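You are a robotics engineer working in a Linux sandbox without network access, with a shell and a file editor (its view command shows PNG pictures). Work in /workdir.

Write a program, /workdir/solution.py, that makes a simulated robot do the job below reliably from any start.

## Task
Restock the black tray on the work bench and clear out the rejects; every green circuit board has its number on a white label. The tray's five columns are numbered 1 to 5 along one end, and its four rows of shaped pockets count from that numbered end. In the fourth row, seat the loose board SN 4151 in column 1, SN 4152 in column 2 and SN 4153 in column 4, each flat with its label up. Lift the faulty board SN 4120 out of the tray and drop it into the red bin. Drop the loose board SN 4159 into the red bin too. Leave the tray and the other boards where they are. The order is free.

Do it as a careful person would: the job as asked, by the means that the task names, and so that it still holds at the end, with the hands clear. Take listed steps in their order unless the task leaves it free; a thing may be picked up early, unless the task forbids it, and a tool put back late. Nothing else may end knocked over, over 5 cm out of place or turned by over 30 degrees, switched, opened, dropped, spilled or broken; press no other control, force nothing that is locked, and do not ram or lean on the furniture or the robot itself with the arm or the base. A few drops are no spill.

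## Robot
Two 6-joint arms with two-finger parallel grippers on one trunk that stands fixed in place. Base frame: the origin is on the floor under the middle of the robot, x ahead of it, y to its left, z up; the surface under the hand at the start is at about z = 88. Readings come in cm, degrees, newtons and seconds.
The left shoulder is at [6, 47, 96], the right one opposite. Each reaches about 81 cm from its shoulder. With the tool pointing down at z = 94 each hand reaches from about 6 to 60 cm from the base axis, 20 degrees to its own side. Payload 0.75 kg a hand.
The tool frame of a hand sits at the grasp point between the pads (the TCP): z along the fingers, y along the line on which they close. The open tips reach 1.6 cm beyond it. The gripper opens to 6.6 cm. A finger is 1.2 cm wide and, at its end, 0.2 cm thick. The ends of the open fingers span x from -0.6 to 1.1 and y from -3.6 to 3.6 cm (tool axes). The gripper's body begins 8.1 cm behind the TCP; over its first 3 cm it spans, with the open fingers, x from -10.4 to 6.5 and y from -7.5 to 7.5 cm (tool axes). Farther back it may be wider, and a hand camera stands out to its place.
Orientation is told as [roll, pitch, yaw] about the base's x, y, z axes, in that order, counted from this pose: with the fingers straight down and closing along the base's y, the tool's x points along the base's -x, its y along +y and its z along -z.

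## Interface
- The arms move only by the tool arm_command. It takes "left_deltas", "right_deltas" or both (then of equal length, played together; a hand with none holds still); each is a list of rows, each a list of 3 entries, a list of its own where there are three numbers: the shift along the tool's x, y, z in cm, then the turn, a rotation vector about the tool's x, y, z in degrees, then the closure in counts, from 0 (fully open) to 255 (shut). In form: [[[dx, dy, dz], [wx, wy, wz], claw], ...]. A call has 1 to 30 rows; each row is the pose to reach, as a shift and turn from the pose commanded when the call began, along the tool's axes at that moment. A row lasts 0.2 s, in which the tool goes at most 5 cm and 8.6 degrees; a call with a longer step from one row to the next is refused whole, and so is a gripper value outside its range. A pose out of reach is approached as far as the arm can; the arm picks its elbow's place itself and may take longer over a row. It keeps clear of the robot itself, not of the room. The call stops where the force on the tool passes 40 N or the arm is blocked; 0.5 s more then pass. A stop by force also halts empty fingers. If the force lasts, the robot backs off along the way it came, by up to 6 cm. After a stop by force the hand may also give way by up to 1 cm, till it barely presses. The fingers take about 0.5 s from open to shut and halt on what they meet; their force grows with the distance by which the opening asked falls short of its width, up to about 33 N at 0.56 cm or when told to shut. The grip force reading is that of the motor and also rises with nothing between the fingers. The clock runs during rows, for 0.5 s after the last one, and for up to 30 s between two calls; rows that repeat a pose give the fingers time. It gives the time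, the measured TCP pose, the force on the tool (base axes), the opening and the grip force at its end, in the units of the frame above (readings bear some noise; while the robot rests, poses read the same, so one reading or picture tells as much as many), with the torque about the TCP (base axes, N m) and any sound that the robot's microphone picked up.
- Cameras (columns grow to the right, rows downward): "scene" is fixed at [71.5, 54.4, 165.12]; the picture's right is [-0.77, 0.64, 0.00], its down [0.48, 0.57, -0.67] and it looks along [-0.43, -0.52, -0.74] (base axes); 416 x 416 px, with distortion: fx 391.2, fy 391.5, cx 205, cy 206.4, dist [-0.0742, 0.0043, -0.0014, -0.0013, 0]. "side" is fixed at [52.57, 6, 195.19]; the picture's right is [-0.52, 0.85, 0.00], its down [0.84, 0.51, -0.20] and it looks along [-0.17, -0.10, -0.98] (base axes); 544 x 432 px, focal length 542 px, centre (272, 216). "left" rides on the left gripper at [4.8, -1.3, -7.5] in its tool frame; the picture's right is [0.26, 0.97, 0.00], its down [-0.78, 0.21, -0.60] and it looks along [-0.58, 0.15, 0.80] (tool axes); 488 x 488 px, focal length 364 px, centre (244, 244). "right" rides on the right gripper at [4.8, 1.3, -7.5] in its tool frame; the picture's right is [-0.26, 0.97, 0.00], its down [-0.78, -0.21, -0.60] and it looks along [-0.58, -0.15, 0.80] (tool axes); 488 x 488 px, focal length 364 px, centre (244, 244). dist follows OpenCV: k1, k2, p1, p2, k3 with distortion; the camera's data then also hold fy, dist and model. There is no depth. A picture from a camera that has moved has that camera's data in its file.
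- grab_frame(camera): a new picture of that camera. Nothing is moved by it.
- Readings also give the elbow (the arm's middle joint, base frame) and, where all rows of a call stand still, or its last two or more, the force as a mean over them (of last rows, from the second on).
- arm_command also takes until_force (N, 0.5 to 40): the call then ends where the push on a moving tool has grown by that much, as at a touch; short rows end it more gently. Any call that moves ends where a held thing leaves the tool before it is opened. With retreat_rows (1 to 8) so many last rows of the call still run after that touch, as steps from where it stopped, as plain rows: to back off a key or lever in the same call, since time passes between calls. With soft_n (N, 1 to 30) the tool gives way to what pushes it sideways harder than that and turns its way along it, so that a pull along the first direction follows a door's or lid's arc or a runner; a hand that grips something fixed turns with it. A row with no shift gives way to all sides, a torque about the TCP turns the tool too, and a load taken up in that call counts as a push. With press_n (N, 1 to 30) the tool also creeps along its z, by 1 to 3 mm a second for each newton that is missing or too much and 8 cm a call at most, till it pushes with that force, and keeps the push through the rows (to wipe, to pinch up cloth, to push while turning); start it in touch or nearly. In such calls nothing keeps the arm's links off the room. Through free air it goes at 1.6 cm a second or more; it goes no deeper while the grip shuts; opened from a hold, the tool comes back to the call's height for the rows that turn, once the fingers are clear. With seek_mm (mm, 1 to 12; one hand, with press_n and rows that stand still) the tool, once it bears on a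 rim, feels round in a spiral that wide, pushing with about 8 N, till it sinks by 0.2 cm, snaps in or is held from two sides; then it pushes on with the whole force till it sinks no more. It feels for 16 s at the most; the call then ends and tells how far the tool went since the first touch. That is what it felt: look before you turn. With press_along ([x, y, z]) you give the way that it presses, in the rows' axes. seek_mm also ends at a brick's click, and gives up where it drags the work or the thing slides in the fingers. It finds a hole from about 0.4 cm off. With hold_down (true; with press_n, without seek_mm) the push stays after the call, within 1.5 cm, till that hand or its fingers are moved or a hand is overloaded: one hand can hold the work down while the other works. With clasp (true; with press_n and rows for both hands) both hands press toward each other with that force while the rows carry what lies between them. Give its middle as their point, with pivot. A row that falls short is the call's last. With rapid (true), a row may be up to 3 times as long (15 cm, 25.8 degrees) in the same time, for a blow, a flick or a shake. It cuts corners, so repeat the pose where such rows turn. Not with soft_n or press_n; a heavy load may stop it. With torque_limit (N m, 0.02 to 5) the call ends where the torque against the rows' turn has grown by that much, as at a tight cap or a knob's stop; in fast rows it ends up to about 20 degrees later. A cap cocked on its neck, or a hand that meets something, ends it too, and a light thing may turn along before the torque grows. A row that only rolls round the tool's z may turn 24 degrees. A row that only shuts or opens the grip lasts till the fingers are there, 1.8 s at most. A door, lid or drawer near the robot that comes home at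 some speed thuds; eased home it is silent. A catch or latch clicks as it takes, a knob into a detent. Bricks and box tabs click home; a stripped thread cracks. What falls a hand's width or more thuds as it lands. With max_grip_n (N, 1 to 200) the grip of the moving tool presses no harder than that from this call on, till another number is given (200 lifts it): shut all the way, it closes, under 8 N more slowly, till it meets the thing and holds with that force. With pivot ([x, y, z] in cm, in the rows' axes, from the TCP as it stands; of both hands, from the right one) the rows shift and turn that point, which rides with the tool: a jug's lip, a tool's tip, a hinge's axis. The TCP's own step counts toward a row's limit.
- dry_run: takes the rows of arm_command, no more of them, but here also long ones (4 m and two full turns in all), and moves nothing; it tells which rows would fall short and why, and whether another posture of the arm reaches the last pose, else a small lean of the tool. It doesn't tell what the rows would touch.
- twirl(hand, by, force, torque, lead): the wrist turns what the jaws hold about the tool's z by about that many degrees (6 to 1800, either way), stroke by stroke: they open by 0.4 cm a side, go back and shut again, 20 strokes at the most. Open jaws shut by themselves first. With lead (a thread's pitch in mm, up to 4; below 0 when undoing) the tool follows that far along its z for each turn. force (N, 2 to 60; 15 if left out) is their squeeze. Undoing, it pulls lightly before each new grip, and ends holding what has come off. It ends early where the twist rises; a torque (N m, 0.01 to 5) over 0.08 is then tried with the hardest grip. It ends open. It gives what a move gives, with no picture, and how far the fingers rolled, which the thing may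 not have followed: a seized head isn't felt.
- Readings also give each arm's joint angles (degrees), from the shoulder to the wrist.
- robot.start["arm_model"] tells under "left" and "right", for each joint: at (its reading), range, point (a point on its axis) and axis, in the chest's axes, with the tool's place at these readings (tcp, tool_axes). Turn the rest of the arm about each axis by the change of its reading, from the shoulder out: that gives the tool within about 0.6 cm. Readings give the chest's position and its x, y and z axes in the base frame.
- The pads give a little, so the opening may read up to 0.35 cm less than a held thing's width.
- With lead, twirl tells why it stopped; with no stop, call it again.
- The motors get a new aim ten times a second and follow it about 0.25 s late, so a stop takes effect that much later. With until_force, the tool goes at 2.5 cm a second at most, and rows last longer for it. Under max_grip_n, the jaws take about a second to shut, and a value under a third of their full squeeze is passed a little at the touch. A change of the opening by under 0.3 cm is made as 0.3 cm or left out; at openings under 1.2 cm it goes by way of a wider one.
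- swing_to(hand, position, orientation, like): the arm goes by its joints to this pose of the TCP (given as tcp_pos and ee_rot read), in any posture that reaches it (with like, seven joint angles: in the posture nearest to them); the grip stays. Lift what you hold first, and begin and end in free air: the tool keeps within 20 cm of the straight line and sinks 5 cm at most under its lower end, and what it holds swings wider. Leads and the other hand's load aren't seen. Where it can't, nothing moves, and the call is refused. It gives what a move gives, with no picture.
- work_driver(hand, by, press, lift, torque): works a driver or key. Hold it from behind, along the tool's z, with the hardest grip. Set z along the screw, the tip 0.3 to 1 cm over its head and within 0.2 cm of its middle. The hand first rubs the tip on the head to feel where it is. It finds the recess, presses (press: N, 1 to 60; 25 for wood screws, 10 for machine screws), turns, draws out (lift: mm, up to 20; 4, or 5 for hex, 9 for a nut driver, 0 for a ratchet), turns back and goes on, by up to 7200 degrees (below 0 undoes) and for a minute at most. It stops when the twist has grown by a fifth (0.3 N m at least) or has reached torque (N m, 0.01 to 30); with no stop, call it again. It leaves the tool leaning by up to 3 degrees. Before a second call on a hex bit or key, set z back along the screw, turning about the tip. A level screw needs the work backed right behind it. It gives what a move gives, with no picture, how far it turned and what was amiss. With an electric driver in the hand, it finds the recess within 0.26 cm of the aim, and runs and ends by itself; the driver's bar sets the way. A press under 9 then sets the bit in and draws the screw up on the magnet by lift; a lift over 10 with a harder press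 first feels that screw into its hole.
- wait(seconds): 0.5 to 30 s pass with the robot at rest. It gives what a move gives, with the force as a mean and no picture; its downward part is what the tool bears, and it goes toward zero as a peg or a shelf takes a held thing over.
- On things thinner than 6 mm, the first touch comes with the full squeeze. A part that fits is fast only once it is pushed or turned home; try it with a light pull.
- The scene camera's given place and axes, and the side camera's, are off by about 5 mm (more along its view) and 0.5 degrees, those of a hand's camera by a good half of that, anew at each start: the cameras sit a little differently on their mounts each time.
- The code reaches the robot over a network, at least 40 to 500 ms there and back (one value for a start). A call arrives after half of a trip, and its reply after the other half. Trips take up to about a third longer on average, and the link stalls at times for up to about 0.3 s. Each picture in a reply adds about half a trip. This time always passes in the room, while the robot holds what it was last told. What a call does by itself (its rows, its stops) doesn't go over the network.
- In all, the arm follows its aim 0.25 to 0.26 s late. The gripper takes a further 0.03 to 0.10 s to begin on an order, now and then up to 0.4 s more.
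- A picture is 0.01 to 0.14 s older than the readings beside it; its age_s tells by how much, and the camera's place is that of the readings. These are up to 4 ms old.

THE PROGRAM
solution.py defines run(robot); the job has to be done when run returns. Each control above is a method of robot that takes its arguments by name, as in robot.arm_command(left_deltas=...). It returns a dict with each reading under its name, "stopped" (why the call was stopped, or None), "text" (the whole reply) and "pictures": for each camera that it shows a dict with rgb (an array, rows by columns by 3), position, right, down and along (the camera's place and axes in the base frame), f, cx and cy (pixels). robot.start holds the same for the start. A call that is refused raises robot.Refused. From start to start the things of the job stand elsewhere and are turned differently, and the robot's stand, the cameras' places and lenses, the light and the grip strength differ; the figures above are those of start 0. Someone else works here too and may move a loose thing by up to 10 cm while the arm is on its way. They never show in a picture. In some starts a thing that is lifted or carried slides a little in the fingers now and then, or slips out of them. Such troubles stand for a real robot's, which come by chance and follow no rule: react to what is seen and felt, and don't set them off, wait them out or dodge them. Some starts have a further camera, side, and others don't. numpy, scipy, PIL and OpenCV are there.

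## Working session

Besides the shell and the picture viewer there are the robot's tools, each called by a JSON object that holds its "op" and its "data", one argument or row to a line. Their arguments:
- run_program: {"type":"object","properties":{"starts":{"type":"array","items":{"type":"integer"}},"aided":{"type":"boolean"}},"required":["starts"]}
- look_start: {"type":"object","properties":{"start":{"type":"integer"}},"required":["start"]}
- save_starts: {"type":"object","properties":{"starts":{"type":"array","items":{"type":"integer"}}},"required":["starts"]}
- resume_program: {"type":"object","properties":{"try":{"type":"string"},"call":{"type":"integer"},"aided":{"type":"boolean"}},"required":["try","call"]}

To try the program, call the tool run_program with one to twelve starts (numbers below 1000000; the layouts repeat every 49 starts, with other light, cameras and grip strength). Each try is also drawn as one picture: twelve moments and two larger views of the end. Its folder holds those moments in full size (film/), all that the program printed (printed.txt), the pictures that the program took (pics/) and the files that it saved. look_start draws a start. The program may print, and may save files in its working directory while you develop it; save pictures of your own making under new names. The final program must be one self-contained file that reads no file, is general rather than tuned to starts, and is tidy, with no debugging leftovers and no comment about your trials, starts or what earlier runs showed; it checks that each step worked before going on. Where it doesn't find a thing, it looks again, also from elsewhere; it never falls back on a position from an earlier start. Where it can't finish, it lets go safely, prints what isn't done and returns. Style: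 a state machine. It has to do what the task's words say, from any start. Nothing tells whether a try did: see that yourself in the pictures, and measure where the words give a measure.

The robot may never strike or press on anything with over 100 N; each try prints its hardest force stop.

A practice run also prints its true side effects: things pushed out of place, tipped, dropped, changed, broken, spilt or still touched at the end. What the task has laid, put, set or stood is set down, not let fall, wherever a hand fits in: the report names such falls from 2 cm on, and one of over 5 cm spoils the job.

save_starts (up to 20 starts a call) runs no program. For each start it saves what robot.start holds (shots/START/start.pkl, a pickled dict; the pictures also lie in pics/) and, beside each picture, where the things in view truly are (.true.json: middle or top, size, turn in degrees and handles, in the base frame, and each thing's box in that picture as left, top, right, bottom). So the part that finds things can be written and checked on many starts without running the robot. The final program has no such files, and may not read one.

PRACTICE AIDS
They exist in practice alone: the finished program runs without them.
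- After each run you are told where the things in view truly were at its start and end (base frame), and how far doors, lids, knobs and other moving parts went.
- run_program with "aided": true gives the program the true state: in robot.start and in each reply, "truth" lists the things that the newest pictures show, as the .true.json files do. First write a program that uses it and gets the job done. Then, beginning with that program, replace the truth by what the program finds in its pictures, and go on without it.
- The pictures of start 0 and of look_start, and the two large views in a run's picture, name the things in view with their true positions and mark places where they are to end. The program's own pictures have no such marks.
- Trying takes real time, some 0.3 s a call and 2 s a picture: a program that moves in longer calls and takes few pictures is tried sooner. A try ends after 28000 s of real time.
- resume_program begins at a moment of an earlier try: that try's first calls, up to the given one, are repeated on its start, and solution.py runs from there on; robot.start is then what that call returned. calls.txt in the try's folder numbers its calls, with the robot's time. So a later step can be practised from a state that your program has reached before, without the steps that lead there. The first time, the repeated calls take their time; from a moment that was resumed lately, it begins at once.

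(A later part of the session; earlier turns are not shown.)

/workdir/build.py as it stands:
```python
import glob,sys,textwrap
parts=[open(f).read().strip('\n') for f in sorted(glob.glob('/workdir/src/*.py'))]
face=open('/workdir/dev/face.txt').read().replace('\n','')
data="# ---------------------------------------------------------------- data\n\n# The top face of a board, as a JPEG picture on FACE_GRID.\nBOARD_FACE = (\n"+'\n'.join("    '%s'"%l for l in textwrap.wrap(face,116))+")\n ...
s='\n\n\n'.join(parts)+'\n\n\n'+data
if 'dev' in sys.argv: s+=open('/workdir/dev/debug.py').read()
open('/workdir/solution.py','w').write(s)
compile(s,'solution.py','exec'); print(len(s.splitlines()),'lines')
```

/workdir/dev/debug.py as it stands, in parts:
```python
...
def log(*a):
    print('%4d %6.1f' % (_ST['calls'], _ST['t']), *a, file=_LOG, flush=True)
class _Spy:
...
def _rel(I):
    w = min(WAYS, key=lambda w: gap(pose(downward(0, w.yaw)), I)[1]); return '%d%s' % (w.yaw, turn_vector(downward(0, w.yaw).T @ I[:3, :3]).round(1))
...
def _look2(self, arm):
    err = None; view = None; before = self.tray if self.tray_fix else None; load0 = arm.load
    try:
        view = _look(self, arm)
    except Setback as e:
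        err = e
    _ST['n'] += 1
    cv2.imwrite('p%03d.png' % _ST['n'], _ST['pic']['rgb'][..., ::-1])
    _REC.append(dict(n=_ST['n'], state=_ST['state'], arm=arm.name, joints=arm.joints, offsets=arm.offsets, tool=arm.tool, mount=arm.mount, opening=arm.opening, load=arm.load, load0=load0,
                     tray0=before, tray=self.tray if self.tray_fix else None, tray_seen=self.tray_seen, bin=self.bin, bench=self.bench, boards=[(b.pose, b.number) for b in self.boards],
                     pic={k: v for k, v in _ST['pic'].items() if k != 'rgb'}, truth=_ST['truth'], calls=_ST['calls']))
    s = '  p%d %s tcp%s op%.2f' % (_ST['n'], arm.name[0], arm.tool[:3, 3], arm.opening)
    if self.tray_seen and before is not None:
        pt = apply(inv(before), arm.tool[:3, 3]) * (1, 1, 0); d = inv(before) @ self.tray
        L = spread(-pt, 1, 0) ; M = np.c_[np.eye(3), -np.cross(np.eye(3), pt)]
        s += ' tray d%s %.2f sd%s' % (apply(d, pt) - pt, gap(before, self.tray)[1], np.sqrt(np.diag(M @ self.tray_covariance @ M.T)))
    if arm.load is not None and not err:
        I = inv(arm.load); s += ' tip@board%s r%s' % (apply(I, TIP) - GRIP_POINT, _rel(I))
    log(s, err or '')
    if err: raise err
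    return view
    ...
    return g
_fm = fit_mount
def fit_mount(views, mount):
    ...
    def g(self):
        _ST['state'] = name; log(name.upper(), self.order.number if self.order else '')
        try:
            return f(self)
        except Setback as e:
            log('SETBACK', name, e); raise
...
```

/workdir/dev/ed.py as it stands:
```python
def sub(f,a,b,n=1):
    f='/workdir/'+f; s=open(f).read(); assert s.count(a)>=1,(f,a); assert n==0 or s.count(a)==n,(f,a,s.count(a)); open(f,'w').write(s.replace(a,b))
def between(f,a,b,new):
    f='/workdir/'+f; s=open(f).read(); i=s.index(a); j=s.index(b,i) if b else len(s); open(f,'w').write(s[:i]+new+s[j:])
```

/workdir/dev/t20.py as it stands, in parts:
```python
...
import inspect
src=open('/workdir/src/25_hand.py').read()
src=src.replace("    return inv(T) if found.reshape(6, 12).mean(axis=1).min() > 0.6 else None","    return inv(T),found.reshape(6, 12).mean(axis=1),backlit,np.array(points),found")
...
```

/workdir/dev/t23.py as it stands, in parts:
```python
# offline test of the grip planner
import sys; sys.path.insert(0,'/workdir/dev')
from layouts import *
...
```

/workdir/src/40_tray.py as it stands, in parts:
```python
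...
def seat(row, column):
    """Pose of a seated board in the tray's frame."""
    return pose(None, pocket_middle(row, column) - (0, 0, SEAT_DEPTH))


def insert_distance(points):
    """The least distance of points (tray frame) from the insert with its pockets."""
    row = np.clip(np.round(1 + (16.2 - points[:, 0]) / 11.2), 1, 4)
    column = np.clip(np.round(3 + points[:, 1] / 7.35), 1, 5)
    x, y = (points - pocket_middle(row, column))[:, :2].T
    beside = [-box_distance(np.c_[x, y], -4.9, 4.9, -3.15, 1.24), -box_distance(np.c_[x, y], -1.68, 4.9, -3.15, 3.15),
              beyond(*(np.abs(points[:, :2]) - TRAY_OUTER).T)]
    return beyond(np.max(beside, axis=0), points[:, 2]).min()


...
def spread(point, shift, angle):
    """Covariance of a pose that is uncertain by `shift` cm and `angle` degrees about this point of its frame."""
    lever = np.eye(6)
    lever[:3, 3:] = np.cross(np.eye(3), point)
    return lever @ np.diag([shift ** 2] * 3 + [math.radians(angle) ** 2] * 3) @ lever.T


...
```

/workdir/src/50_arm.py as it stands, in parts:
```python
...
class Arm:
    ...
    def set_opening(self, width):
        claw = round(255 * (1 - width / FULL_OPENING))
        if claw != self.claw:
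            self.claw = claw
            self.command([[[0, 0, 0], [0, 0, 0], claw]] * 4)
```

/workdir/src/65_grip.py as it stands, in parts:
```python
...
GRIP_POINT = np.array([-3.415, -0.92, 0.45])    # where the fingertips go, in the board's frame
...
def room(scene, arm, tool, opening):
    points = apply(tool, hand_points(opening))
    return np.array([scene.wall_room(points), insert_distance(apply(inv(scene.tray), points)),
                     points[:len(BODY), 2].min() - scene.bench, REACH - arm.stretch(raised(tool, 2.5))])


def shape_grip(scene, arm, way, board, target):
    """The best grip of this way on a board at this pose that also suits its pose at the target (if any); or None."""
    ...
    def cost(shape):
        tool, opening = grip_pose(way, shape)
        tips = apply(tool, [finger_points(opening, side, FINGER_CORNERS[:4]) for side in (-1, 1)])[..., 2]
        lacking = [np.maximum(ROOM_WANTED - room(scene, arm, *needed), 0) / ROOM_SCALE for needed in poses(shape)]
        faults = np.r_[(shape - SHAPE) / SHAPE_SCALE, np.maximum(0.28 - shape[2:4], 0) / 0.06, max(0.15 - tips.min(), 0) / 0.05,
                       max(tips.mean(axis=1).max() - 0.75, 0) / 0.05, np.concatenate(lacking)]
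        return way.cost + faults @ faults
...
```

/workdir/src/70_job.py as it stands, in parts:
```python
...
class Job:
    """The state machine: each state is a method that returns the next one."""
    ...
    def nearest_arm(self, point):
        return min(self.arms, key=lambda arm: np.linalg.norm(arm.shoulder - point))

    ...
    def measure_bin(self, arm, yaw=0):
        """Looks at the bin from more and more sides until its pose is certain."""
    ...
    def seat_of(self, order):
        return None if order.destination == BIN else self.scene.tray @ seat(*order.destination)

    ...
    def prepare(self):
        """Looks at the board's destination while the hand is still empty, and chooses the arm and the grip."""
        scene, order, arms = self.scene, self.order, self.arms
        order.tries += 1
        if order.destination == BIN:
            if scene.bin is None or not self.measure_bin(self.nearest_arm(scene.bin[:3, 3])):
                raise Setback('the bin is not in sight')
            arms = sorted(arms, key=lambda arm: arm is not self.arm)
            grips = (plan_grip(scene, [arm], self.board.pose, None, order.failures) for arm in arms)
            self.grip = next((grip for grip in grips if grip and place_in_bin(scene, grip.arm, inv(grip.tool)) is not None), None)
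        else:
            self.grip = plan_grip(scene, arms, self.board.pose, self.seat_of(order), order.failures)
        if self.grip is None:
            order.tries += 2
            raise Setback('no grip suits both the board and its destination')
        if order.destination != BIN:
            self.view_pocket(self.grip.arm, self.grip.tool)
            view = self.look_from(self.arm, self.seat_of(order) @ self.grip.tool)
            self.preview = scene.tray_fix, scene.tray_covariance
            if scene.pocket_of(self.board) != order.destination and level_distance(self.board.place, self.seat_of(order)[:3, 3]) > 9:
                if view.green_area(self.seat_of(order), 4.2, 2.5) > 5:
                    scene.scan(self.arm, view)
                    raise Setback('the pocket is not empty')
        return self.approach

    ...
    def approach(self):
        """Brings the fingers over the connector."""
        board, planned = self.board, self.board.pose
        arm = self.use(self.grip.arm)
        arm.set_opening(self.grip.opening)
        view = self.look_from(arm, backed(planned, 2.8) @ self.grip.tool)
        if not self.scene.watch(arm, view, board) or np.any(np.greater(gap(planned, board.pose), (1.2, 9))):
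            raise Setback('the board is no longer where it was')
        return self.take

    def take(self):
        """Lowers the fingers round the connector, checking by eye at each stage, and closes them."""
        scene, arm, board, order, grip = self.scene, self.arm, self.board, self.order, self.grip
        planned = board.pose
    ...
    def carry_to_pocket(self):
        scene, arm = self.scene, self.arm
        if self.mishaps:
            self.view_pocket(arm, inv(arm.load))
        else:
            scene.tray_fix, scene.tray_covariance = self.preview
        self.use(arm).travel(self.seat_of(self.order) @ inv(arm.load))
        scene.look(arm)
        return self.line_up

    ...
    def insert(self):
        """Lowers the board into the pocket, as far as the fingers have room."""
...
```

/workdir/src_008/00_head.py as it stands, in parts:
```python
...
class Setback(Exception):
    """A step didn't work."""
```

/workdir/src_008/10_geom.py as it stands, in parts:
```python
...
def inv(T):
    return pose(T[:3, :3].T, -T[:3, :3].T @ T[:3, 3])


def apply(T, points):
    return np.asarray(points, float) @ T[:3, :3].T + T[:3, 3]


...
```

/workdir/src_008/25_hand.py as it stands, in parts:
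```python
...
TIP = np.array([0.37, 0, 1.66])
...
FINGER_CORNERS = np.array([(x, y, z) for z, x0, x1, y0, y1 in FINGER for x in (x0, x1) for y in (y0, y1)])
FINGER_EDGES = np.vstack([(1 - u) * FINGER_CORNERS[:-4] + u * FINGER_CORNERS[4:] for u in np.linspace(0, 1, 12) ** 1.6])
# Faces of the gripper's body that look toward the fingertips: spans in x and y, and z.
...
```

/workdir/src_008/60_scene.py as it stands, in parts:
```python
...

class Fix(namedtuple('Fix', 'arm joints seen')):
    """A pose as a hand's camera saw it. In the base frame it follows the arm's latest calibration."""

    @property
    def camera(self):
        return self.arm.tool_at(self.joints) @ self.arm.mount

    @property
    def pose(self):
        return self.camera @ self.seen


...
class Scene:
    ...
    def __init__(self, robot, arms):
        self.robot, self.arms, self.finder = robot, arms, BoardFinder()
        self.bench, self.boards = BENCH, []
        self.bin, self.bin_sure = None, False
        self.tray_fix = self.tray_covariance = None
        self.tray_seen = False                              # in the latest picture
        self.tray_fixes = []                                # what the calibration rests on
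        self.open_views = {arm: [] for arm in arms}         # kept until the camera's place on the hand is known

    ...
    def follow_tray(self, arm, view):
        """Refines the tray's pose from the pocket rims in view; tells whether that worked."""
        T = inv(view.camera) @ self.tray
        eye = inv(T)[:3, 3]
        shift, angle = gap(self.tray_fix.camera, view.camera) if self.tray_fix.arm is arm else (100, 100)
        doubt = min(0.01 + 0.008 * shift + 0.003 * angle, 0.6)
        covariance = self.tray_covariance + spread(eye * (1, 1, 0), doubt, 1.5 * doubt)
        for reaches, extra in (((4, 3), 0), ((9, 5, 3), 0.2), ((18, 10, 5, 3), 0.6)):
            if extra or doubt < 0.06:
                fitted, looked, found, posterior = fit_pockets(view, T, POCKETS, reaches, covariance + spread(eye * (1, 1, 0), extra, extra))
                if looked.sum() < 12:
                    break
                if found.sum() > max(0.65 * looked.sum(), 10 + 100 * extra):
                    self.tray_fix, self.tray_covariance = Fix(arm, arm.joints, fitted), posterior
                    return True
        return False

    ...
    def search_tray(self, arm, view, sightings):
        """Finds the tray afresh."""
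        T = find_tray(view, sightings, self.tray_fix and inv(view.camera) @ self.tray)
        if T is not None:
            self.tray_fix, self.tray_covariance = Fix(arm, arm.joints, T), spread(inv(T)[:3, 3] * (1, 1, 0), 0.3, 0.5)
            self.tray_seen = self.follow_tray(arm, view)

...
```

View /workdir/runs/009_start7/film.png

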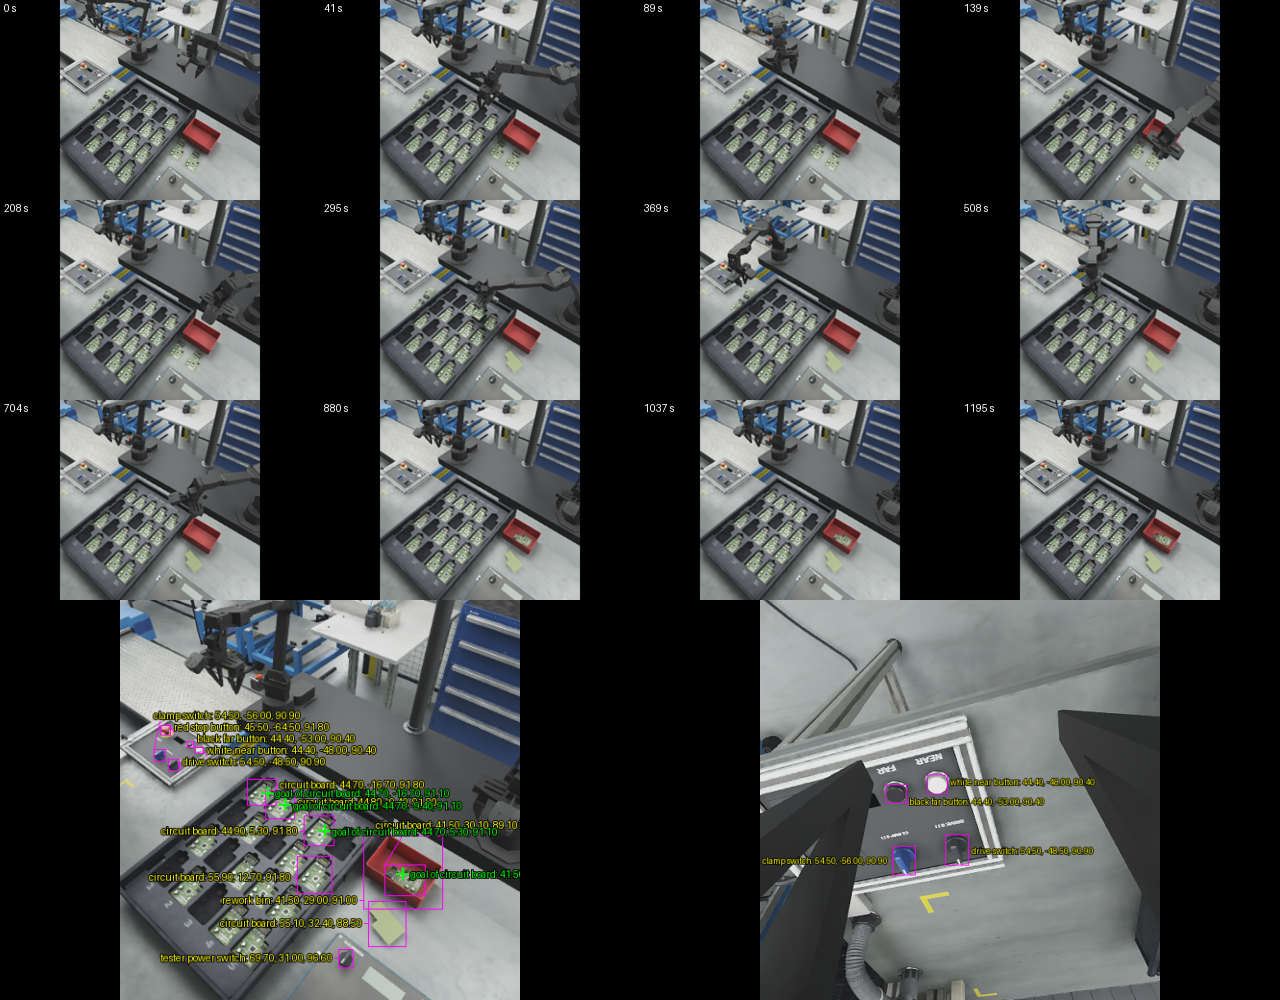

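```bash
cd /workdir && for s in 31 10 7; do echo == $s; grep -n "SETBACK take some" runs/009_start$s/log.txt | head -2 | cut -d: -f1 | while read n; do sed -n "$((n-17)),$((n))p" runs/009_start$s/log.txt | cut -c1-5,13-215; echo; done; done
```

```text
== 31
 246     watch True 4120 [32.38 -0.52 91.4 ] rpy[ 0.7  0.1 -0.2] d0.05 tip [-0.13  0.03  3.22] -90[ 8.4 -2.4  0.5]
 247       play n4 [-0.16 -1.46  6.57  0.23 -6.02 -0.75] err [-0.14  0.48  0.52  0.17 -0.6  -0.25] s0 [-0.12 -0.31  0.3   0.03 -0.2   0.2 ] xyz [ 0.07  0.02 -0.72]
 248       play n3 [ 0.    0.   -1.34  0.18  1.38  0.21] err [ 0.03  0.01  0.32 -0.17 -0.31  0.19] s0 [-0.06 -0.9  -0.22  0.03  0.2   0.05] xyz [ 0.03  0.02 -0.18]
 249       play n1 [ 0.    0.   -0.35  0.    0.31  0.  ] err [ 0.    0.01 -0.05  0.    0.09  0.1 ] s0 [-0.08 -0.9  -0.3   0.2   0.2   0.01] xyz [-0.01  0.01  0.02]
 250   p75 l tcp[29.16 -1.72 94.69] op3.06 tray d[ 0.   -0.01 -0.02] 0.04 sd[0.02 0.02 0.03] 
 250     watch True 4120 [32.38 -0.53 91.37] rpy[ 0.7 -0.  -0.2] d0.03 tip [-0.05  0.04  1.22] -90[ 8.7 -3.2 -0. ]
 251       play n4 [ 0.    0.    2.2   0.   -2.19 -0.58] err [-0.04 -0.26 -0.32  0.32  0.2  -0.12] s0 [-0.09 -0.9  -0.25  0.2   0.11 -0.09] xyz [-0.04 -0.08  0.42]
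 252       play n2 [ 0.    0.    0.81  0.   -0.7   0.  ] err [-0.01 -0.54  0.15 -0.01 -0.18 -0.1 ] s0 [-0.04 -0.64  0.3  -0.12 -0.2  -0.08] xyz [ 0.02 -0.02  0.43]
 253       play n2 [ 0.    0.    0.83  0.   -0.72  0.  ] err [-0.01 -0.48  0.02  0.   -0.08 -0.1 ] s0 [-0.04 -0.1   0.15 -0.12 -0.02  0.02] xyz [ 0.02 -0.03  0.44]
 254       play n2 [ 0.    0.    0.84  0.   -0.72  0.  ] err [-0.07 -0.17 -0.51  0.17  0.43 -0.1 ] s0 [-0.03  0.38  0.28 -0.12 -0.12  0.12] xyz [ 0.03 -0.04  0.44]
 255       play n2 [ 0.    0.    0.84  0.   -0.73  0.  ] err [-0.07 -0.43 -0.06  0.11 -0.02 -0.2 ] s0 [ 0.04  0.56  0.3  -0.2  -0.2   0.2 ] xyz [ 0.05 -0.04  0.44]
 256       play n2 [ 0.    0.    0.85  0.   -0.71  0.  ] err [-0.1  -0.45 -0.03  0.2  -0.05 -0.  ] s0 [ 0.1   0.9   0.3  -0.2  -0.18  0.2 ] xyz [ 0.04 -0.03  0.44]
 257   p76 l tcp[29.16 -1.72 93.99] op3.15 tray d[0.03 0.01 0.01] 0.02 sd[0.02 0.02 0.02] 
 257     watch True 4120 [32.4  -0.52 91.4 ] rpy[ 0.6  0.2 -0.1] d0.04 tip [-0.07 -0.05  0.47] -90[ 8.1 -5.4  0.3]
 258       play n2 [ 0.    0.    0.76  0.   -0.65  0.  ] err [-0.01 -0.36 -0.15 -0.01  0.04  0.  ] s0 [ 0.2   0.9   0.3  -0.2  -0.15  0.2 ] xyz [ 0.04 -0.04  0.41]
 259       play n2 [ 0.    0.    0.78  0.   -0.65 -0.26] err [-0.02 -0.45  0.02  0.09 -0.12  0.06] s0 [ 0.2   0.9   0.3  -0.19 -0.2   0.2 ] xyz [ 0.01 -0.05  0.42]
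 260       play n2 [ 0.    0.    0.8   0.   -0.68 -0.21] err [-0.05 -0.56  0.21  0.12 -0.34 -0.09] s0 [ 0.2   0.9   0.28 -0.2  -0.08 -0.2 ] xyz [ 0.04 -0.05  0.42]
 260 SETBACK take something is in the left hand's way

 276       play n15 [  5.54  12.94 -11.25   0.33  -5.76  49.64] err [-0.09  1.16 -0.94 -0.45  0.27 -0.04] s0 [ 0.2   0.36 -0.28  0.2  -0.2   0.04] xyz [ 0.33 -0.1  -0.62]
 277   p79 l tcp[29.11 -1.18 98.76] op3.06 tray d[0.09 0.14 0.45] 0.34 sd[0.07 0.03 0.13] 
 277     watch True 4120 [32.39 -0.61 91.35] rpy[ 0.2 -0.6 -0.2] d0.37 tip [ 0.01 -0.1   5.37] 90[-7.1  3.1 -0.2]
 277 TAKE 4120
 278       play n5 [ 0.21  1.04  2.86 -0.54 -2.24 -0.48] err [ 0.06  0.9   0.09 -0.13 -0.43 -0.02] s0 [ 0.2  -0.26  0.3   0.2  -0.2   0.2 ] xyz [ 0.05 -0.11 -0.89]
 279       play n3 [ 0.    0.   -1.7   0.    1.89  0.22] err [ 0.11  0.28 -0.29 -0.23  0.23 -0.02] s0 [ 0.14  0.    0.21 -0.07  0.2  -0.18] xyz [-0.01 -0.02 -0.12]
 280   p80 l tcp[29.05 -1.16 96.17] op3.06 tray d[ 0.   -0.02 -0.03] 0.24 sd[0.05 0.03 0.1 ] 
 280     watch True 4120 [32.39 -0.63 91.32] rpy[-0.1 -0.9 -0.3] d0.04 tip [-0.07 -0.    2.8 ] 90[-7.9  0.1  0.1]
 281       play n5 [ 0.    0.    3.11  0.   -2.9  -0.31] err [ 0.02 -0.07  0.05 -0.09 -0.5   0.11] s0 [ 0.03 -0.28 -0.01  0.17 -0.03  0.2 ] xyz [ 0.08 -0.14  0.02]
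 282       play n1 [0.   0.   0.   0.   0.35 0.  ] err [ 0.01  0.05  0.    0.    0.12 -0.  ] s0 [ 0.01 -0.21  0.25  0.2   0.2  -0.2 ] xyz [-0.03  0.03 -0.05]
 283   p81 l tcp[29.02 -1.14 94.53] op3.06 tray d[ 0.02 -0.01  0.05] 0.42 sd[0.04 0.03 0.07] 
 283     watch True 4120 [32.4  -0.64 91.38] rpy[-0.2 -0.5 -0.2] d0.05 tip [-0.14  0.04  1.08] 90[-7.6 -0.3  0.1]
 284       play n3 [ 0.    0.    1.91  0.   -2.1  -0.16] err [-0.08  0.03 -0.89  0.21  0.61 -0.04] s0 [-0.   -0.26  0.25  0.2   0.08 -0.2 ] xyz [ 0.05 -0.1   0.44]
 285       play n2 [ 0.    0.    0.85  0.   -0.6   0.  ] err [-0.05 -0.47 -0.    0.08 -0.21 -0.2 ] s0 [ 0.07 -0.29  0.3  -0.01 -0.2  -0.16] xyz [ 0.06 -0.07  0.44]
 286       play n2 [ 0.    0.    0.86  0.   -0.58  0.  ] err [-0.04 -0.65  0.3   0.12 -0.49  0.  ] s0 [ 0.13  0.18  0.3  -0.09  0.01  0.04] xyz [ 0.04 -0.08  0.45]
 287       play n2 [ 0.    0.    0.87  0.   -0.61  0.  ] err [-0.01 -0.31 -0.31 -0.    0.07 -0.1 ] s0 [ 0.17  0.83 -0.   -0.2   0.2   0.04] xyz [ 0.06 -0.08  0.45]
 288       play n2 [ 0.    0.    0.87  0.   -0.6   0.  ] err [-0.   -0.36 -0.25 -0.    0.01 -0.  ] s0 [ 0.18  0.9   0.3  -0.2  -0.2   0.14] xyz [ 0.05 -0.09  0.47]
 288 SETBACK take something is in the left hand's way

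== 10
 262       play n16 [ 12.07   8.63  -2.15  -5.94 -12.82 -37.23] err [ 0.46  0.33 -0.58 -0.54  0.12  0.23] s0 [-0.2  0.9 -0.3  0.2  0.2 -0.1] xyz [-0.06 -0.24  0.  ]
 263       play n16 [  8.54  13.38 -11.27  -5.03  -7.73 -38.18] err [ 0.47  0.85 -1.43 -0.56  0.51 -0.02] s0 [-0.2   0.57  0.28  0.2  -0.2  -0.2 ] xyz [-0.09 -0.37 -0.06]
 264   p79 l tcp[33.42 -2.05 99.24] op2.68 tray d[0.24 0.09 0.01] 0.36 sd[0.03 0.02 0.04] 
 264     watch True 4120 [36.82 -0.51 91.52] rpy[ 0.4  0.2 -0.2] d0.07 tip [ 0.04 -0.47  5.57] -90[-1.4 -8.7  0.5]
 264 TAKE 4120
 265       play n5 [-0.44  0.67  3.95  0.33 -2.45 -0.18] err [ 0.05  0.79 -0.23 -0.03 -0.2  -0.22] s0 [-0.2   0.05  0.3   0.2  -0.2  -0.18] xyz [ 0.04 -0.15 -0.64]
 266       play n2 [ 0.    0.   -1.23  0.    1.52  0.31] err [ 0.03  0.06  0.56 -0.09 -0.53  0.09] s0 [-0.2   0.11  0.3   0.2   0.    0.02] xyz [ 0.01  0.   -0.35]
 267       play n2 [ 0.    0.   -0.67  0.    0.61  0.  ] err [-0.01  0.01 -0.23 -0.    0.18  0.  ] s0 [-0.2   0.05 -0.3   0.2   0.2   0.11] xyz [ 0.02 -0.    0.12]
 268   p80 l tcp[33.53 -1.66 96.59] op2.68 tray d[ 0.01 -0.01 -0.  ] 0.10 sd[0.02 0.01 0.03] 
 268     watch True 4120 [36.83 -0.51 91.53] rpy[ 0.4  0.3 -0.2] d0.02 tip [ 0.09 -0.03  2.91] -90[ 0.2 -6.4 -0. ]
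 269       play n6 [ 0.    0.    3.44  0.   -3.11 -0.23] err [ 0.02  0.05 -0.99  0.01  0.48 -0.17] s0 [-0.19  0.04 -0.07  0.2   0.02  0.11] xyz [ 0.07 -0.16  0.49]
 270       play n2 [ 0.    0.    0.91  0.   -0.54  0.  ] err [-0.01  0.02  0.22 -0.   -0.24 -0.  ] s0 [-0.2  -0.    0.3   0.19 -0.2  -0.03] xyz [ 0.02 -0.   -0.13]
 271   p81 l tcp[33.53 -1.66 94.65] op2.68 tray d[ 0.01 -0.02  0.01] 0.05 sd[0.02 0.02 0.03] 
 271     watch True 4120 [36.85 -0.54 91.53] rpy[ 0.3  0.2 -0.2] d0.03 tip [ 0.08 -0.    0.97] -90[ 0.3 -6.2  0.2]
 272       play n3 [ 0.    0.    1.85  0.   -1.91  0.  ] err [-0.03 -0.66 -0.23 -0.01  0.31  0.  ] s0 [-0.19 -0.02  0.08  0.2   0.04 -0.03] xyz [0.03 0.02 0.76]
 273       play n3 [ 0.    0.    1.44  0.   -1.48  0.  ] err [-0.01 -0.56 -0.4  -0.    0.45 -0.1 ] s0 [-0.16  0.63  0.3   0.2  -0.2  -0.03] xyz [ 0.02 -0.01  0.76]
 274       play n3 [ 0.    0.    1.45  0.   -1.45  0.  ] err [-0.03 -0.84  0.11  0.09 -0.08 -0.1 ] s0 [-0.15  0.9   0.3   0.2  -0.2   0.07] xyz [ 0.01 -0.01  0.76]
 274 SETBACK take something is in the left hand's way

== 7
 271       play n15 [ 10.27  15.33 -13.68  -2.29  -1.27 -35.85] err [ 0.37  0.18 -0.2  -0.69  0.09 -0.05] s0 [ 0.15  0.9  -0.3  -0.2  -0.2   0.04] xyz [-0.04 -0.09 -0.08]
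 272   p81 l tcp[41.79 11.18 99.32] op3.10 tray d[-0.27  0.08  0.3 ] 0.61 sd[0.04 0.02 0.05] 
 272     watch True 4120 [45.01 12.65 91.1 ] rpy[ 0.4  0.4 -0.2] d0.12 tip [-0.09 -0.12  6.12] -90[8.1 0.5 0.3]
 272 TAKE 4120
 273       play n6 [-0.4  -0.59  7.27  0.56 -6.53 -0.63] err [ 0.21  0.43 -0.47 -0.16  0.01 -0.07] s0 [-0.17  0.72 -0.1   0.2   0.11 -0.15] xyz [ 0.03 -0.2  -0.16]
 274   p82 l tcp[41.84 11.14 95.93] op3.10 tray d[-0.05 -0.02 -0.03] 0.09 sd[0.03 0.02 0.03] 
 274     watch True 4120 [45.04 12.64 91.09] rpy[ 0.5  0.6 -0.3] d0.03 tip [-0.07 -0.19  2.73] -90[8.3 0.  0.2]
 275       play n5 [ 0.    0.    2.96 -0.39 -2.62  0.  ] err [-0.19 -0.13  0.42 -0.2  -0.28 -0.  ] s0 [-0.2  -0.9   0.3   0.2  -0.2  -0.13] xyz [ 0.12  0.21 -0.1 ]
 276       play n2 [ 0.    0.    0.    0.66 -0.22 -0.34] err [ 0.01 -0.01 -0.04  0.25 -0.02 -0.16] s0 [-0.01 -0.77 -0.12  0.    0.08 -0.13] xyz [-0.05 -0.08  0.04]
 277       play n1 [ 0.    0.    0.   -0.27  0.    0.19] err [-0.02 -0.05  0.04 -0.14 -0.04  0.21] s0 [-0.02 -0.76 -0.07 -0.05 -0.18 -0.04] xyz [0.05 0.05 0.02]
 278   p83 l tcp[41.89 11.37 94.34] op3.10 tray d[-0.05 -0.03 -0.01] 0.10 sd[0.02 0.02 0.03] 
 278     watch True 4120 [45.06 12.6  91.01] rpy[ 0.5 -0.  -0.2] d0.09 tip [-0.01  0.08  1.26] -90[ 8.9  0.1 -0.2]
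 279       play n4 [ 0.    0.    2.25  0.22 -2.47 -0.44] err [ 0.05 -0.4  -0.24 -0.1   0.37  0.24] s0 [ 0.   -0.71 -0.11 -0.06 -0.14 -0.01] xyz [-0.02  0.01  0.48]
 280       play n2 [ 0.    0.    0.9   0.   -1.09 -0.26] err [-0.06 -0.79  0.4   0.18 -0.32 -0.54] s0 [-0.05 -0.31  0.3   0.2  -0.2  -0.2 ] xyz [-0.01  0.    0.5 ]
 281       play n2 [ 0.    0.    0.94  0.   -1.04  0.35] err [-0.06 -0.6   0.05  0.12  0.03 -0.25] s0 [ 0.01  0.48 -0.1   0.02  0.12  0.2 ] xyz [0.01 0.01 0.51]
 282       play n2 [ 0.    0.    0.96  0.   -1.07  0.  ] err [-0.01 -0.48 -0.18 -0.01  0.23  0.1 ] s0 [ 0.07  0.9   0.25 -0.09 -0.2   0.2 ] xyz [ 0.02 -0.    0.52]
 283       play n2 [ 0.    0.    0.99  0.   -1.07  0.  ] err [-0.01 -0.33 -0.45 -0.    0.43  0.1 ] s0 [ 0.08  0.9   0.3  -0.08 -0.2   0.1 ] xyz [ 0.04 -0.02  0.52]
 283 SETBACK take something is in the left hand's way

 292 APPROACH 4120
 294       play n15 [ 12.7    6.52   2.08  -3.77 -10.    54.48] err [ 0.19 -0.49 -0.03 -0.13 -0.06 -0.08] s0 [ 0.2  -0.39 -0.3  -0.2   0.02  0.2 ] xyz [-0.11 -0.05  0.39]
 295       play n15 [10.45 13.02 -8.34 -3.79 -5.28 53.99] err [ 0.16  0.22 -0.38 -0.31  0.14  0.01] s0 [ 0.01  0.9  -0.27 -0.07 -0.14  0.2 ] xyz [ 0.04 -0.08 -0.  ]
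 296   p86 l tcp[41.97 11.94 99.28] op2.61 tray d[-0.12 -0.12  0.31] 0.21 sd[0.07 0.04 0.15] 
 296     watch True 4120 [45.08 12.59 91.09] rpy[ 0.7 -0.4 -0.3] d0.08 tip [ 0.22 -0.02  6.11] 90[-4.9  0.1 -0. ]
 296 TAKE 4120
 297       play n6 [ 0.14 -0.3   6.69 -0.32 -6.51 -0.18] err [ 0.17  0.17 -0.21 -0.27  0.01 -0.22] s0 [ 0.04  0.68  0.08  0.11 -0.2   0.19] xyz [ 0.02 -0.09 -0.05]
 298   p87 l tcp[41.91 11.91 95.98] op2.61 tray d[ 0.   -0.03 -0.05] 0.24 sd[0.04 0.03 0.1 ] 
 298     watch True 4120 [45.09 12.56 91.08] rpy[ 1.  -0.5 -0.3] d0.03 tip [ 0.15 -0.04  2.84] 90[-4.5  0.1  0.4]
 299       play n5 [ 0.    0.    3.2   0.   -3.32  0.29] err [ 0.06 -0.1  -0.39 -0.08  0.23  0.01] s0 [ 0.03 -0.9   0.3   0.07 -0.2   0.02] xyz [ 0.05 -0.07  0.29]
 300       play n1 [ 0.    0.    0.56  0.   -0.52  0.  ] err [-0.03  0.02 -0.17 -0.01 -0.01 -0.  ] s0 [-0.02 -0.8   0.3   0.15 -0.2   0.19] xyz [ 0.07 -0.03  0.07]
 301   p88 l tcp[41.92 11.91 94.38] op2.61 tray d[-0.   -0.04 -0.02] 0.14 sd[0.04 0.03 0.07] 
 301     watch True 4120 [45.08 12.52 91.07] rpy[ 0.5 -0.4 -0.4] d0.04 tip [ 0.16 -0.05  1.23] 90[-4.1 -0.2 -0.1]
 302       play n4 [ 0.    0.    2.24  0.   -2.44  0.  ] err [ 0.01 -0.83  0.26 -0.03 -0.05 -0.1 ] s0 [ 0.   -0.82  0.3   0.16 -0.19  0.19] xyz [-0.04  0.04  0.59]
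 303       play n2 [ 0.    0.    1.15  0.   -1.54  0.  ] err [ 0.06 -0.68 -0.06 -0.17  0.31  0.4 ] s0 [-0.01  0.01  0.04  0.19 -0.15  0.2 ] xyz [-0.04  0.04  0.62]
 304       play n2 [ 0.    0.    1.2   0.   -1.58 -0.42] err [-0.03 -0.92  0.32  0.09 -0.2   0.12] s0 [-0.07  0.69  0.3   0.2  -0.2  -0.2 ] xyz [-0.02  0.02  0.64]
 305       play n2 [0.   0.74 0.   0.   0.   0.  ] err [-0.01 -0.74 -0.01 -0.   -0.01 -0.  ] s0 [-0.04  0.9  -0.02  0.11 -0.   -0.2 ] xyz [ 0.03 -0.02  0.65]
 305 SETBACK take something is in the left hand's way
```

```bash
cd /workdir && cat > /tmp/e3.py <<'EOF'
import sys; sys.path.insert(0,'/workdir/dev')
from ed import *
J='src/70_job.py'; S='src/60_scene.py'
sub(S,"class Fix(namedtuple('Fix', 'arm joints seen')):","class Fix(namedtuple('Fix', 'arm joints seen covariance', defaults=[None])):")
sub(S,"        self.tray_fix = self.tray_covariance = None\n","        self.tray_fix = None\n")
sub(S,"covariance = self.tray_covariance + spread","covariance = self.tray_fix.covariance + spread")
sub(S,"self.tray_fix, self.tray_covariance = Fix(arm, arm.joints, fitted), posterior","self.tray_fix = Fix(arm, arm.joints, fitted, posterior)")
sub(S,"self.tray_fix, self.tray_covariance = Fix(arm, arm.joints, T), spread(inv(T)[:3, 3] * (1, 1, 0), 0.3, 0.5)","self.tray_fix = Fix(arm, arm.joints, T, spread(inv(T)[:3, 3] * (1, 1, 0), 0.3, 0.5))")
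sub(J,"self.preview = scene.tray_fix, scene.tray_covariance","self.preview = scene.tray_fix")
sub(J,"scene.tray_fix, scene.tray_covariance = self.preview","scene.tray_fix = self.preview")
sub(J,"""            if scene.bin is None or not self.measure_bin(self.nearest_arm(scene.bin[:3, 3])):
                raise Setback('the bin is not in sight')
            arms = sorted(""","""            seen_with_board = scene.tray_fix
            if scene.bin is None or not self.measure_bin(self.nearest_arm(scene.bin[:3, 3])):
                raise Setback('the bin is not in sight')
            scene.tray_fix = seen_with_board
            arms = sorted(""")
sub(J,"""            raise Setback('the board is no longer where it was')
        return self.take
""","""            raise Setback('the board is no longer where it was')
        if self.scene.tray_seen:
            self.grip = shape_grip(self.scene, arm, self.grip.way, board.pose, self.seat_of(self.order)) or self.grip
            arm.set_opening(self.grip.opening)
        return self.take
""")
sub('src/25_hand.py',"np.linspace(0, 1, 12) ** 1.6","np.linspace(0, 1, 16) ** 1.8")
sub('src/65_grip.py',"np.maximum(0.28 - shape[2:4], 0) / 0.06","np.maximum(0.25 - shape[2:4], 0) / 0.04")
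sub('dev/debug.py',"self.tray_covariance","self.tray_fix.covariance")
sub('dev/debug.py',"_fm = fit_mount",'''_ap = Job.approach
def approach(self):
    r = _ap(self); g = self.grip
    log('    regrip', round(g.cost, 1), round(g.opening, 2), apply(g.tool, TIP) - GRIP_POINT, _rel(g.tool), room(self.scene, g.arm, self.board.pose @ g.tool, g.opening), 'in pocket', (inv(self.scene.tray @ seat(4, 5)) @ self.board.pose)[:3, 3])
    return r
Job.approach = approach
_fm = fit_mount''')
EOF
python3 /tmp/e3.py && python3 build.py dev && python3 dev/t23.py | cut -c1-3,100-; grep -h "grip (" runs/009*/log.txt | grep -v "'right'" | cut -c13-170 | sed 's/np.float64//g' | head -40
```

```text
1875 lines
 0 8 | l -90 c 5.1 l  0 t 12 o2.73 a 0.04 r0.00 w0.7 | l -90 c 5.1 l  0 t 12 o2.75 a 0.07 r0.00 w0.8 | l -90 c 1.7 l -0 t  2 o2.68 a 0.15 r0.02 w3.3 0.4s
 4 3 | l -90 c 1.3 l  5 t  6 o2.98 a-0.02 r0.01 w0.8 | l -90 c 2.2 l -9 t  8 o2.88 a 0.02 r0.01 w0.9 | l -90 c 1.7 l -0 t  2 o2.68 a 0.15 r0.02 w3.3 0.4s
 5  | l -90 c 0.1 l  3 t  2 o2.92 a 0.00 r0.00 w1.0 | l -90 c 7.8 l 11 t 10 o2.64 a 0.08 r0.05 w0.6 | l -90 c 1.7 l -0 t  2 o2.68 a 0.15 r0.02 w3.3 0.5s
 6  | l -90 c 3.5 l-21 t -2 o2.93 a 0.00 r0.01 w1.4 | l -90 c 0.0 l  0 t  0 o2.91 a 0.00 r-0.00 w2.4 | l -90 c 2.4 l -4 t  0 o2.54 a 0.17 r0.00 w3.0 0.4s
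10 2 | l  90 c24.2 l 26 t -9 o2.60 a 0.05 r0.12 w0.4 | l -90 c 5.1 l  0 t 12 o2.75 a 0.07 r0.00 w0.8 | l -90 c 2.5 l -7 t  0 o2.57 a 0.19 r-0.01 w2.6 1.8s
13 2 | l -90 c 3.5 l  6 t  7 o2.98 a-0.05 r0.02 w0.6 | l -90 c 3.5 l -6 t 10 o2.83 a 0.02 r0.02 w0.8 | l -90 c 1.7 l -0 t  2 o2.68 a 0.15 r0.02 w3.3 0.4s
14 2 | l -90 c 0.1 l -5 t -0 o2.91 a-0.01 r-0.00 w2.1 | l -90 c 7.1 l -3 t 12 o2.62 a 0.05 r0.02 w0.7 | l -90 c 1.7 l -0 t  2 o2.65 a 0.13 r0.02 w3.3 0.5s
15 5 | l -90 c 5.1 l -0 t 12 o2.73 a 0.03 r0.01 w0.7 | l -90 c 5.1 l  0 t 12 o2.75 a 0.07 r0.00 w0.8 | l -90 c 1.7 l -0 t  2 o2.68 a 0.15 r0.02 w3.3 0.4s
23 8 | l -90 c 0.0 l  0 t  0 o2.91 a 0.00 r-0.00 w1.5 | l   0 c 9.2 l  8 t  0 o4.78 a-0.00 r-0.01 w1.0 | l -90 c 1.7 l -0 t  2 o2.68 a 0.15 r0.02 w3.3 0.5s
31 2 | l -90 c14.1 l-21 t 10 o2.57 a 0.03 r0.10 w0.5 | l -90 c 5.1 l  0 t 12 o2.75 a 0.07 r0.00 w0.8 | l -90 c 1.7 l -1 t  2 o2.68 a 0.14 r0.02 w3.3 1.7s
32 9 | l -90 c 2.8 l-20 t -1 o2.95 a-0.01 r-0.00 w2.8 | l -90 c 0.0 l  0 t  0 o2.91 a 0.00 r-0.00 w2.8 | l -90 c 2.0 l -2 t  2 o2.65 a 0.12 r0.05 w3.1 0.4s
36 2 | l -90 c11.1 l -0 t 13 o2.61 a 0.06 r0.01 w0.4 | l   0 c 9.1 l  6 t -0 o4.76 a-0.00 r0.00 w1.0 | l -90 c 1.7 l -0 t  2 o2.68 a 0.15 r0.02 w3.3 0.9s
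    grip ('left', -90, (3.3), (2.87), array([ 0.01,  0.  , -0.  ]), '-90[10.8  0.2 -0. ]', array([0.82, 6.66, 8.  , 6.25]))
    grip ('left', -90, (0.0), (2.9), array([-0., -0., -0.]), '-90[-0.1 -1.7 -0. ]', array([1.14, 2.3 , 8.53, 6.69]))
    grip ('left', -90, (3.2), (2.56), array([ 0.18, -0.  ,  0.  ]), '-90[-0.   0.4  0. ]', array([ 3.15, -0.06, 11.82,  5.3 ]))
    grip ('left', -90, (4.5), (2.81), array([0.04, 0.  , 0.01]), '-90[11.5  0.1 -0. ]', array([0.76, 6.79, 8.04, 4.83]))
    grip ('left', -90, (17.4), (2.69), array([ 0.06, -0.01,  0.13]), '-90[  7.  -27.8   7.9]', array([0.55, 3.17, 4.85, 6.69]))
    grip ('left', -90, (1.0), (2.7), array([ 0.12, -0.  ,  0.  ]), '-90[ 0. -7.  0.]', array([ 2.6 , -0.01, 11.09,  0.41]))
    grip ('left', 90, (8.2), (2.68), array([ 0.14, -0.  , -0.01]), '90[-0.   4.9  0. ]', array([ 3.06, -0.01, 12.04,  0.37]))
    grip ('left', -90, (0.3), (2.91), array([-0.,  0.,  0.]), '-90[ 3.2 -3.2  0.1]', array([0.97, 8.4 , 8.35, 9.96]))
    grip ('left', -90, (1.1), (2.94), array([-0.01,  0.  ,  0.  ]), '-90[ 6.3 -4.6  0.3]', array([0.91, 2.39, 7.95, 5.68]))
    grip ('left', -90, (3.5), (2.58), array([ 0.19, -0.  ,  0.01]), '-90[-0.   9.3  0. ]', array([ 3.07, -0.06, 12.18,  3.05]))
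    grip ('left', -90, (5.5), (2.79), array([0.08, 0.  , 0.01]), '-90[11.7  0.  -0. ]', array([0.71, 6.47, 7.94, 8.43]))
    grip ('left', -90, (7.9), (2.65), array([ 0.05, -0.  ,  0.05]), '-90[ 10.4 -11.    1. ]', array([0.62, 2.85, 6.77, 6.55]))
    grip ('left', -90, (4.1), (2.65), array([ 0.16, -0.  ,  0.04]), '-90[ 4.8 -0.2  0. ]', array([ 3.12, -0.06, 11.58,  3.12]))
    grip ('left', -90, (5.9), (2.72), array([ 0.05, -0.  ,  0.03]), '-90[11.2 -4.9  0.5]', array([0.69, 7.95, 7.5 , 6.61]))
    grip ('left', -90, (0.1), (2.91), array([0., 0., 0.]), '-90[-0.4 -4.7 -0. ]', array([1.99, 2.55, 8.22, 6.85]))
    grip ('left', -90, (2.7), (2.6), array([ 0.19,  0.  , -0.  ]), '-90[ 0.   0.1 -0. ]', array([ 3.14, -0.04, 11.83,  4.73]))
    grip ('left', -90, (6.6), (2.68), array([ 0.06, -0.  ,  0.01]), '-90[12.3 -0.1  0. ]', array([ 0.67,  6.45,  7.86, 14.61]))
    grip ('left', -90, (5.7), (2.68), array([0.04, 0.  , 0.  ]), '-90[12.1  0.  -0. ]', array([ 0.73,  1.9 ,  7.89, 10.99]))
    grip ('left', -90, (0.0), (2.91), array([ 0.,  0., -0.]), '-90[0. 0. 0.]', array([ 1.55,  7.31,  8.68, 15.92]))
    grip ('left', -90, (3.1), (2.56), array([ 0.18, -0.  , -0.  ]), '-90[-0.   0.1  0. ]', array([ 3.12, -0.05, 11.84, 11.18]))
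    grip ('left', -90, (2.7), (2.89), array([ 0.  , -0.  ,  0.01]), '-90[10.  -2.8  0.2]', array([0.85, 7.64, 7.99, 9.35]))
    grip ('left', -90, (9.7), (2.68), array([ 0.05, -0.  ,  0.1 ]), '-90[  8.4 -21.4   1.6]', array([0.68, 3.43, 5.69, 8.81]))
    grip ('left', -90, (2.1), (3.07), array([-0.08,  0.  ,  0.07]), '-90[ 8.2 -3.4  0.2]', array([ 2.63, -0.03, 11.11,  0.29]))
    grip ('left', 90, (8.8), (3.08), array([-0.08,  0.  ,  0.08]), '90[-7.4  1.4  0.1]', array([ 3.15, -0.02, 11.55,  0.33]))
    grip ('left', 180, (14.5), (4.79), array([-0.  ,  0.15,  0.13]), '180[ 4.4  4.  -0.2]', array([ 1.14, -0.08, 11.93,  0.22]))
    grip ('left', 0, (12.1), (4.77), array([-0.  ,  0.1 ,  0.15]), '0[-3.1 -3.7 -0.1]', array([ 1.13, -0.04, 11.53,  0.21]))
    grip ('left', -90, (18.8), (2.52), array([ 0.2, -0. , -0. ]), '-90[ 0.  -1.4  0. ]', array([ 3.1 , -0.1 , 11.79,  0.72]))
    grip ('left', -90, (0.0), (2.91), array([ 0.,  0., -0.]), '-90[0. 0. 0.]', array([2.85, 7.64, 8.69, 5.62]))
    grip ('left', -90, (7.7), (2.62), array([0.04, 0.  , 0.01]), '-90[12.7  0.1 -0. ]', array([0.61, 9.43, 7.89, 6.42]))
    grip ('left', -90, (2.8), (2.95), array([-0.  , -0.  ,  0.01]), '-90[ -1.2 -19.6  -0.2]', array([2.69, 3.5 , 6.13, 5.63]))
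    grip ('left', -90, (3.2), (2.56), array([0.18, 0.  , 0.01]), '-90[-0.  -1.6 -0. ]', array([ 3.12, -0.05, 11.62,  0.65]))
    grip ('left', -90, (2.6), (2.56), array([ 0.17, -0.  , -0.01]), '-90[ 0.  -0.5  0. ]', array([ 3.09, -0.04, 11.67,  0.53]))
    grip ('left', -90, (0.2), (2.92), array([-0., -0.,  0.]), '-90[ 2.6  5.  -0.1]', array([0.97, 6.21, 8.85, 7.53]))
    grip ('left', -90, (0.1), (2.92), array([-0., -0., -0.]), '-90[-0.1 -5.5 -0. ]', array([2.  , 2.61, 8.15, 6.43]))
    grip ('left', -90, (3.6), (2.58), array([0.19, 0.  , 0.02]), '-90[ 0.   9.6 -0. ]', array([ 3.06, -0.06, 12.19,  1.96]))
    grip ('left', -90, (2.8), (2.86), array([ 0.02, -0.  , -0.  ]), '-90[10.  -0.5  0. ]', array([0.86, 6.6 , 7.94, 3.64]))
    grip ('left', 0, (9.3), (4.8), array([ 0., -0.,  0.]), '0[ 1.   9.5 -0.1]', array([0.98, 8.06, 9.03, 4.25]))
    grip ('left', -90, (7.1), (2.67), array([ 0.06, -0.  ,  0.05]), '-90[  9.7 -11.8   1. ]', array([0.65, 2.92, 6.83, 2.53]))
    grip ('left', -90, (2.9), (3.08), array([-0.06, -0.  ,  0.08]), '-90[ 8.6  0.1 -0. ]', array([ 3.12, -0.05, 11.48,  1.58]))
    grip ('left', 90, (10.8), (2.61), array([0.13, 0.  , 0.06]), '90[-4.6 -0.  -0. ]', array([ 3.38, -0.06, 11.67,  2.91]))
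```

```bash
cd /workdir && python3 - <<'EOF'
import sys; sys.path.insert(0,'/workdir/dev')
from ed import *
sub('src/40_tray.py','''    """The least distance of points (tray frame) from the insert with its pockets."""''','''    """The least distance of points (tray frame) from the insert with its pockets; height counts fourfold."""''')
sub('src/40_tray.py',"points[:, 2]).min()","4 * points[:, 2]).min()")
EOF
python3 build.py dev && python3 dev/t23.py | cut -c1-3,50-
```

```text
1875 lines
 0 .0 | r -90 c 0.0 l  0 t  0 o2.91 a 0.00 r-0.00 w1.8 | l -90 c 5.1 l  0 t 12 o2.73 a 0.04 r0.00 w0.7 | l -90 c 5.1 l  0 t 12 o2.75 a 0.07 r0.00 w0.8 | l -90 c 1.8 l -0 t  3 o2.67 a 0.14 r0.02 w3.3 0.4s
 4 .0 | r -90 c 0.0 l  0 t  0 o2.91 a 0.00 r-0.00 w1.3 | l -90 c 1.3 l  5 t  6 o2.98 a-0.02 r0.01 w0.8 | l -90 c 2.2 l -9 t  8 o2.88 a 0.02 r0.01 w0.9 | l -90 c 1.8 l -0 t  3 o2.67 a 0.14 r0.02 w3.3 0.4s
 5 .9 | r -90 c 3.2 l-15 t  7 o2.91 a 0.01 r0.03 w0.9 | l -90 c 0.1 l  3 t  2 o2.92 a 0.00 r0.00 w1.0 | l -90 c 7.8 l 11 t 10 o2.64 a 0.08 r0.05 w0.6 | l -90 c 1.8 l -0 t  3 o2.67 a 0.14 r0.02 w3.3 0.5s
 6 .0 | r -90 c 0.2 l  6 t -2 o2.91 a 0.01 r0.00 w1.0 | l -90 c 3.5 l-21 t -2 o2.93 a 0.00 r0.01 w1.4 | l -90 c 0.0 l  0 t  0 o2.91 a 0.00 r-0.00 w2.4 | l -90 c 2.4 l -4 t -0 o2.57 a 0.19 r-0.00 w3.0 0.4s
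10 .4 | r -90 c 0.0 l  0 t  0 o2.91 a 0.00 r-0.00 w1.2 | l  90 c24.2 l 26 t -9 o2.60 a 0.05 r0.12 w0.4 | l -90 c 5.1 l  0 t 12 o2.75 a 0.07 r0.00 w0.8 | l -90 c 2.6 l -7 t  0 o2.54 a 0.17 r0.01 w2.6 1.6s
13 .0 | r -90 c 0.0 l  0 t  0 o2.91 a 0.00 r-0.00 w1.2 | l -90 c 3.5 l  6 t  7 o2.98 a-0.05 r0.02 w0.6 | l -90 c 3.5 l -6 t 10 o2.83 a 0.02 r0.02 w0.8 | l -90 c 1.8 l -0 t  3 o2.67 a 0.14 r0.02 w3.3 0.4s
14 .9 | r -90 c 0.0 l  0 t  0 o2.91 a 0.00 r-0.00 w1.2 | l -90 c 0.1 l -5 t -0 o2.91 a-0.01 r-0.00 w2.1 | l -90 c 7.1 l -3 t 12 o2.62 a 0.05 r0.02 w0.7 | l -90 c 1.7 l  0 t  3 o2.64 a 0.14 r0.03 w3.3 0.5s
15 .0 | r -90 c 2.9 l  0 t  0 o3.16 a 0.00 r-0.00 w3.5 | l -90 c 5.1 l -0 t 12 o2.73 a 0.03 r0.01 w0.7 | l -90 c 5.1 l  0 t 12 o2.75 a 0.07 r0.00 w0.8 | l -90 c 1.8 l -0 t  3 o2.67 a 0.14 r0.02 w3.3 0.4s
23 .9 | r -90 c 0.0 l  0 t  0 o2.91 a 0.00 r-0.00 w1.8 | l -90 c 0.0 l  0 t  0 o2.91 a 0.00 r-0.00 w1.5 | l   0 c 9.2 l  8 t  0 o4.78 a-0.00 r-0.01 w1.0 | l -90 c 1.8 l -0 t  3 o2.67 a 0.14 r0.02 w3.3 0.5s
31 .8 | r -90 c 0.0 l  0 t  0 o2.91 a 0.00 r-0.00 w1.2 | l -90 c14.1 l-21 t 10 o2.57 a 0.03 r0.10 w0.5 | l -90 c 5.1 l  0 t 12 o2.75 a 0.07 r0.00 w0.8 | l -90 c 2.4 l -0 t -0 o2.57 a 0.18 r-0.00 w3.2 1.7s
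32 .4 | r -90 c 0.0 l  0 t  0 o2.91 a 0.00 r-0.00 w1.9 | l -90 c 2.8 l-20 t -1 o2.95 a-0.01 r-0.00 w2.8 | l -90 c 0.0 l  0 t  0 o2.91 a 0.00 r-0.00 w2.8 | l -90 c 2.4 l -2 t  0 o2.58 a 0.19 r-0.01 w3.2 0.4s
36 .5 | r -90 c 0.0 l  0 t  0 o2.91 a 0.00 r-0.00 w1.2 | l -90 c11.1 l -0 t 13 o2.61 a 0.06 r0.01 w0.4 | l   0 c 9.1 l  6 t -0 o4.76 a-0.00 r0.00 w1.0 | l -90 c 1.8 l -0 t  3 o2.67 a 0.14 r0.02 w3.3 0.9s
```

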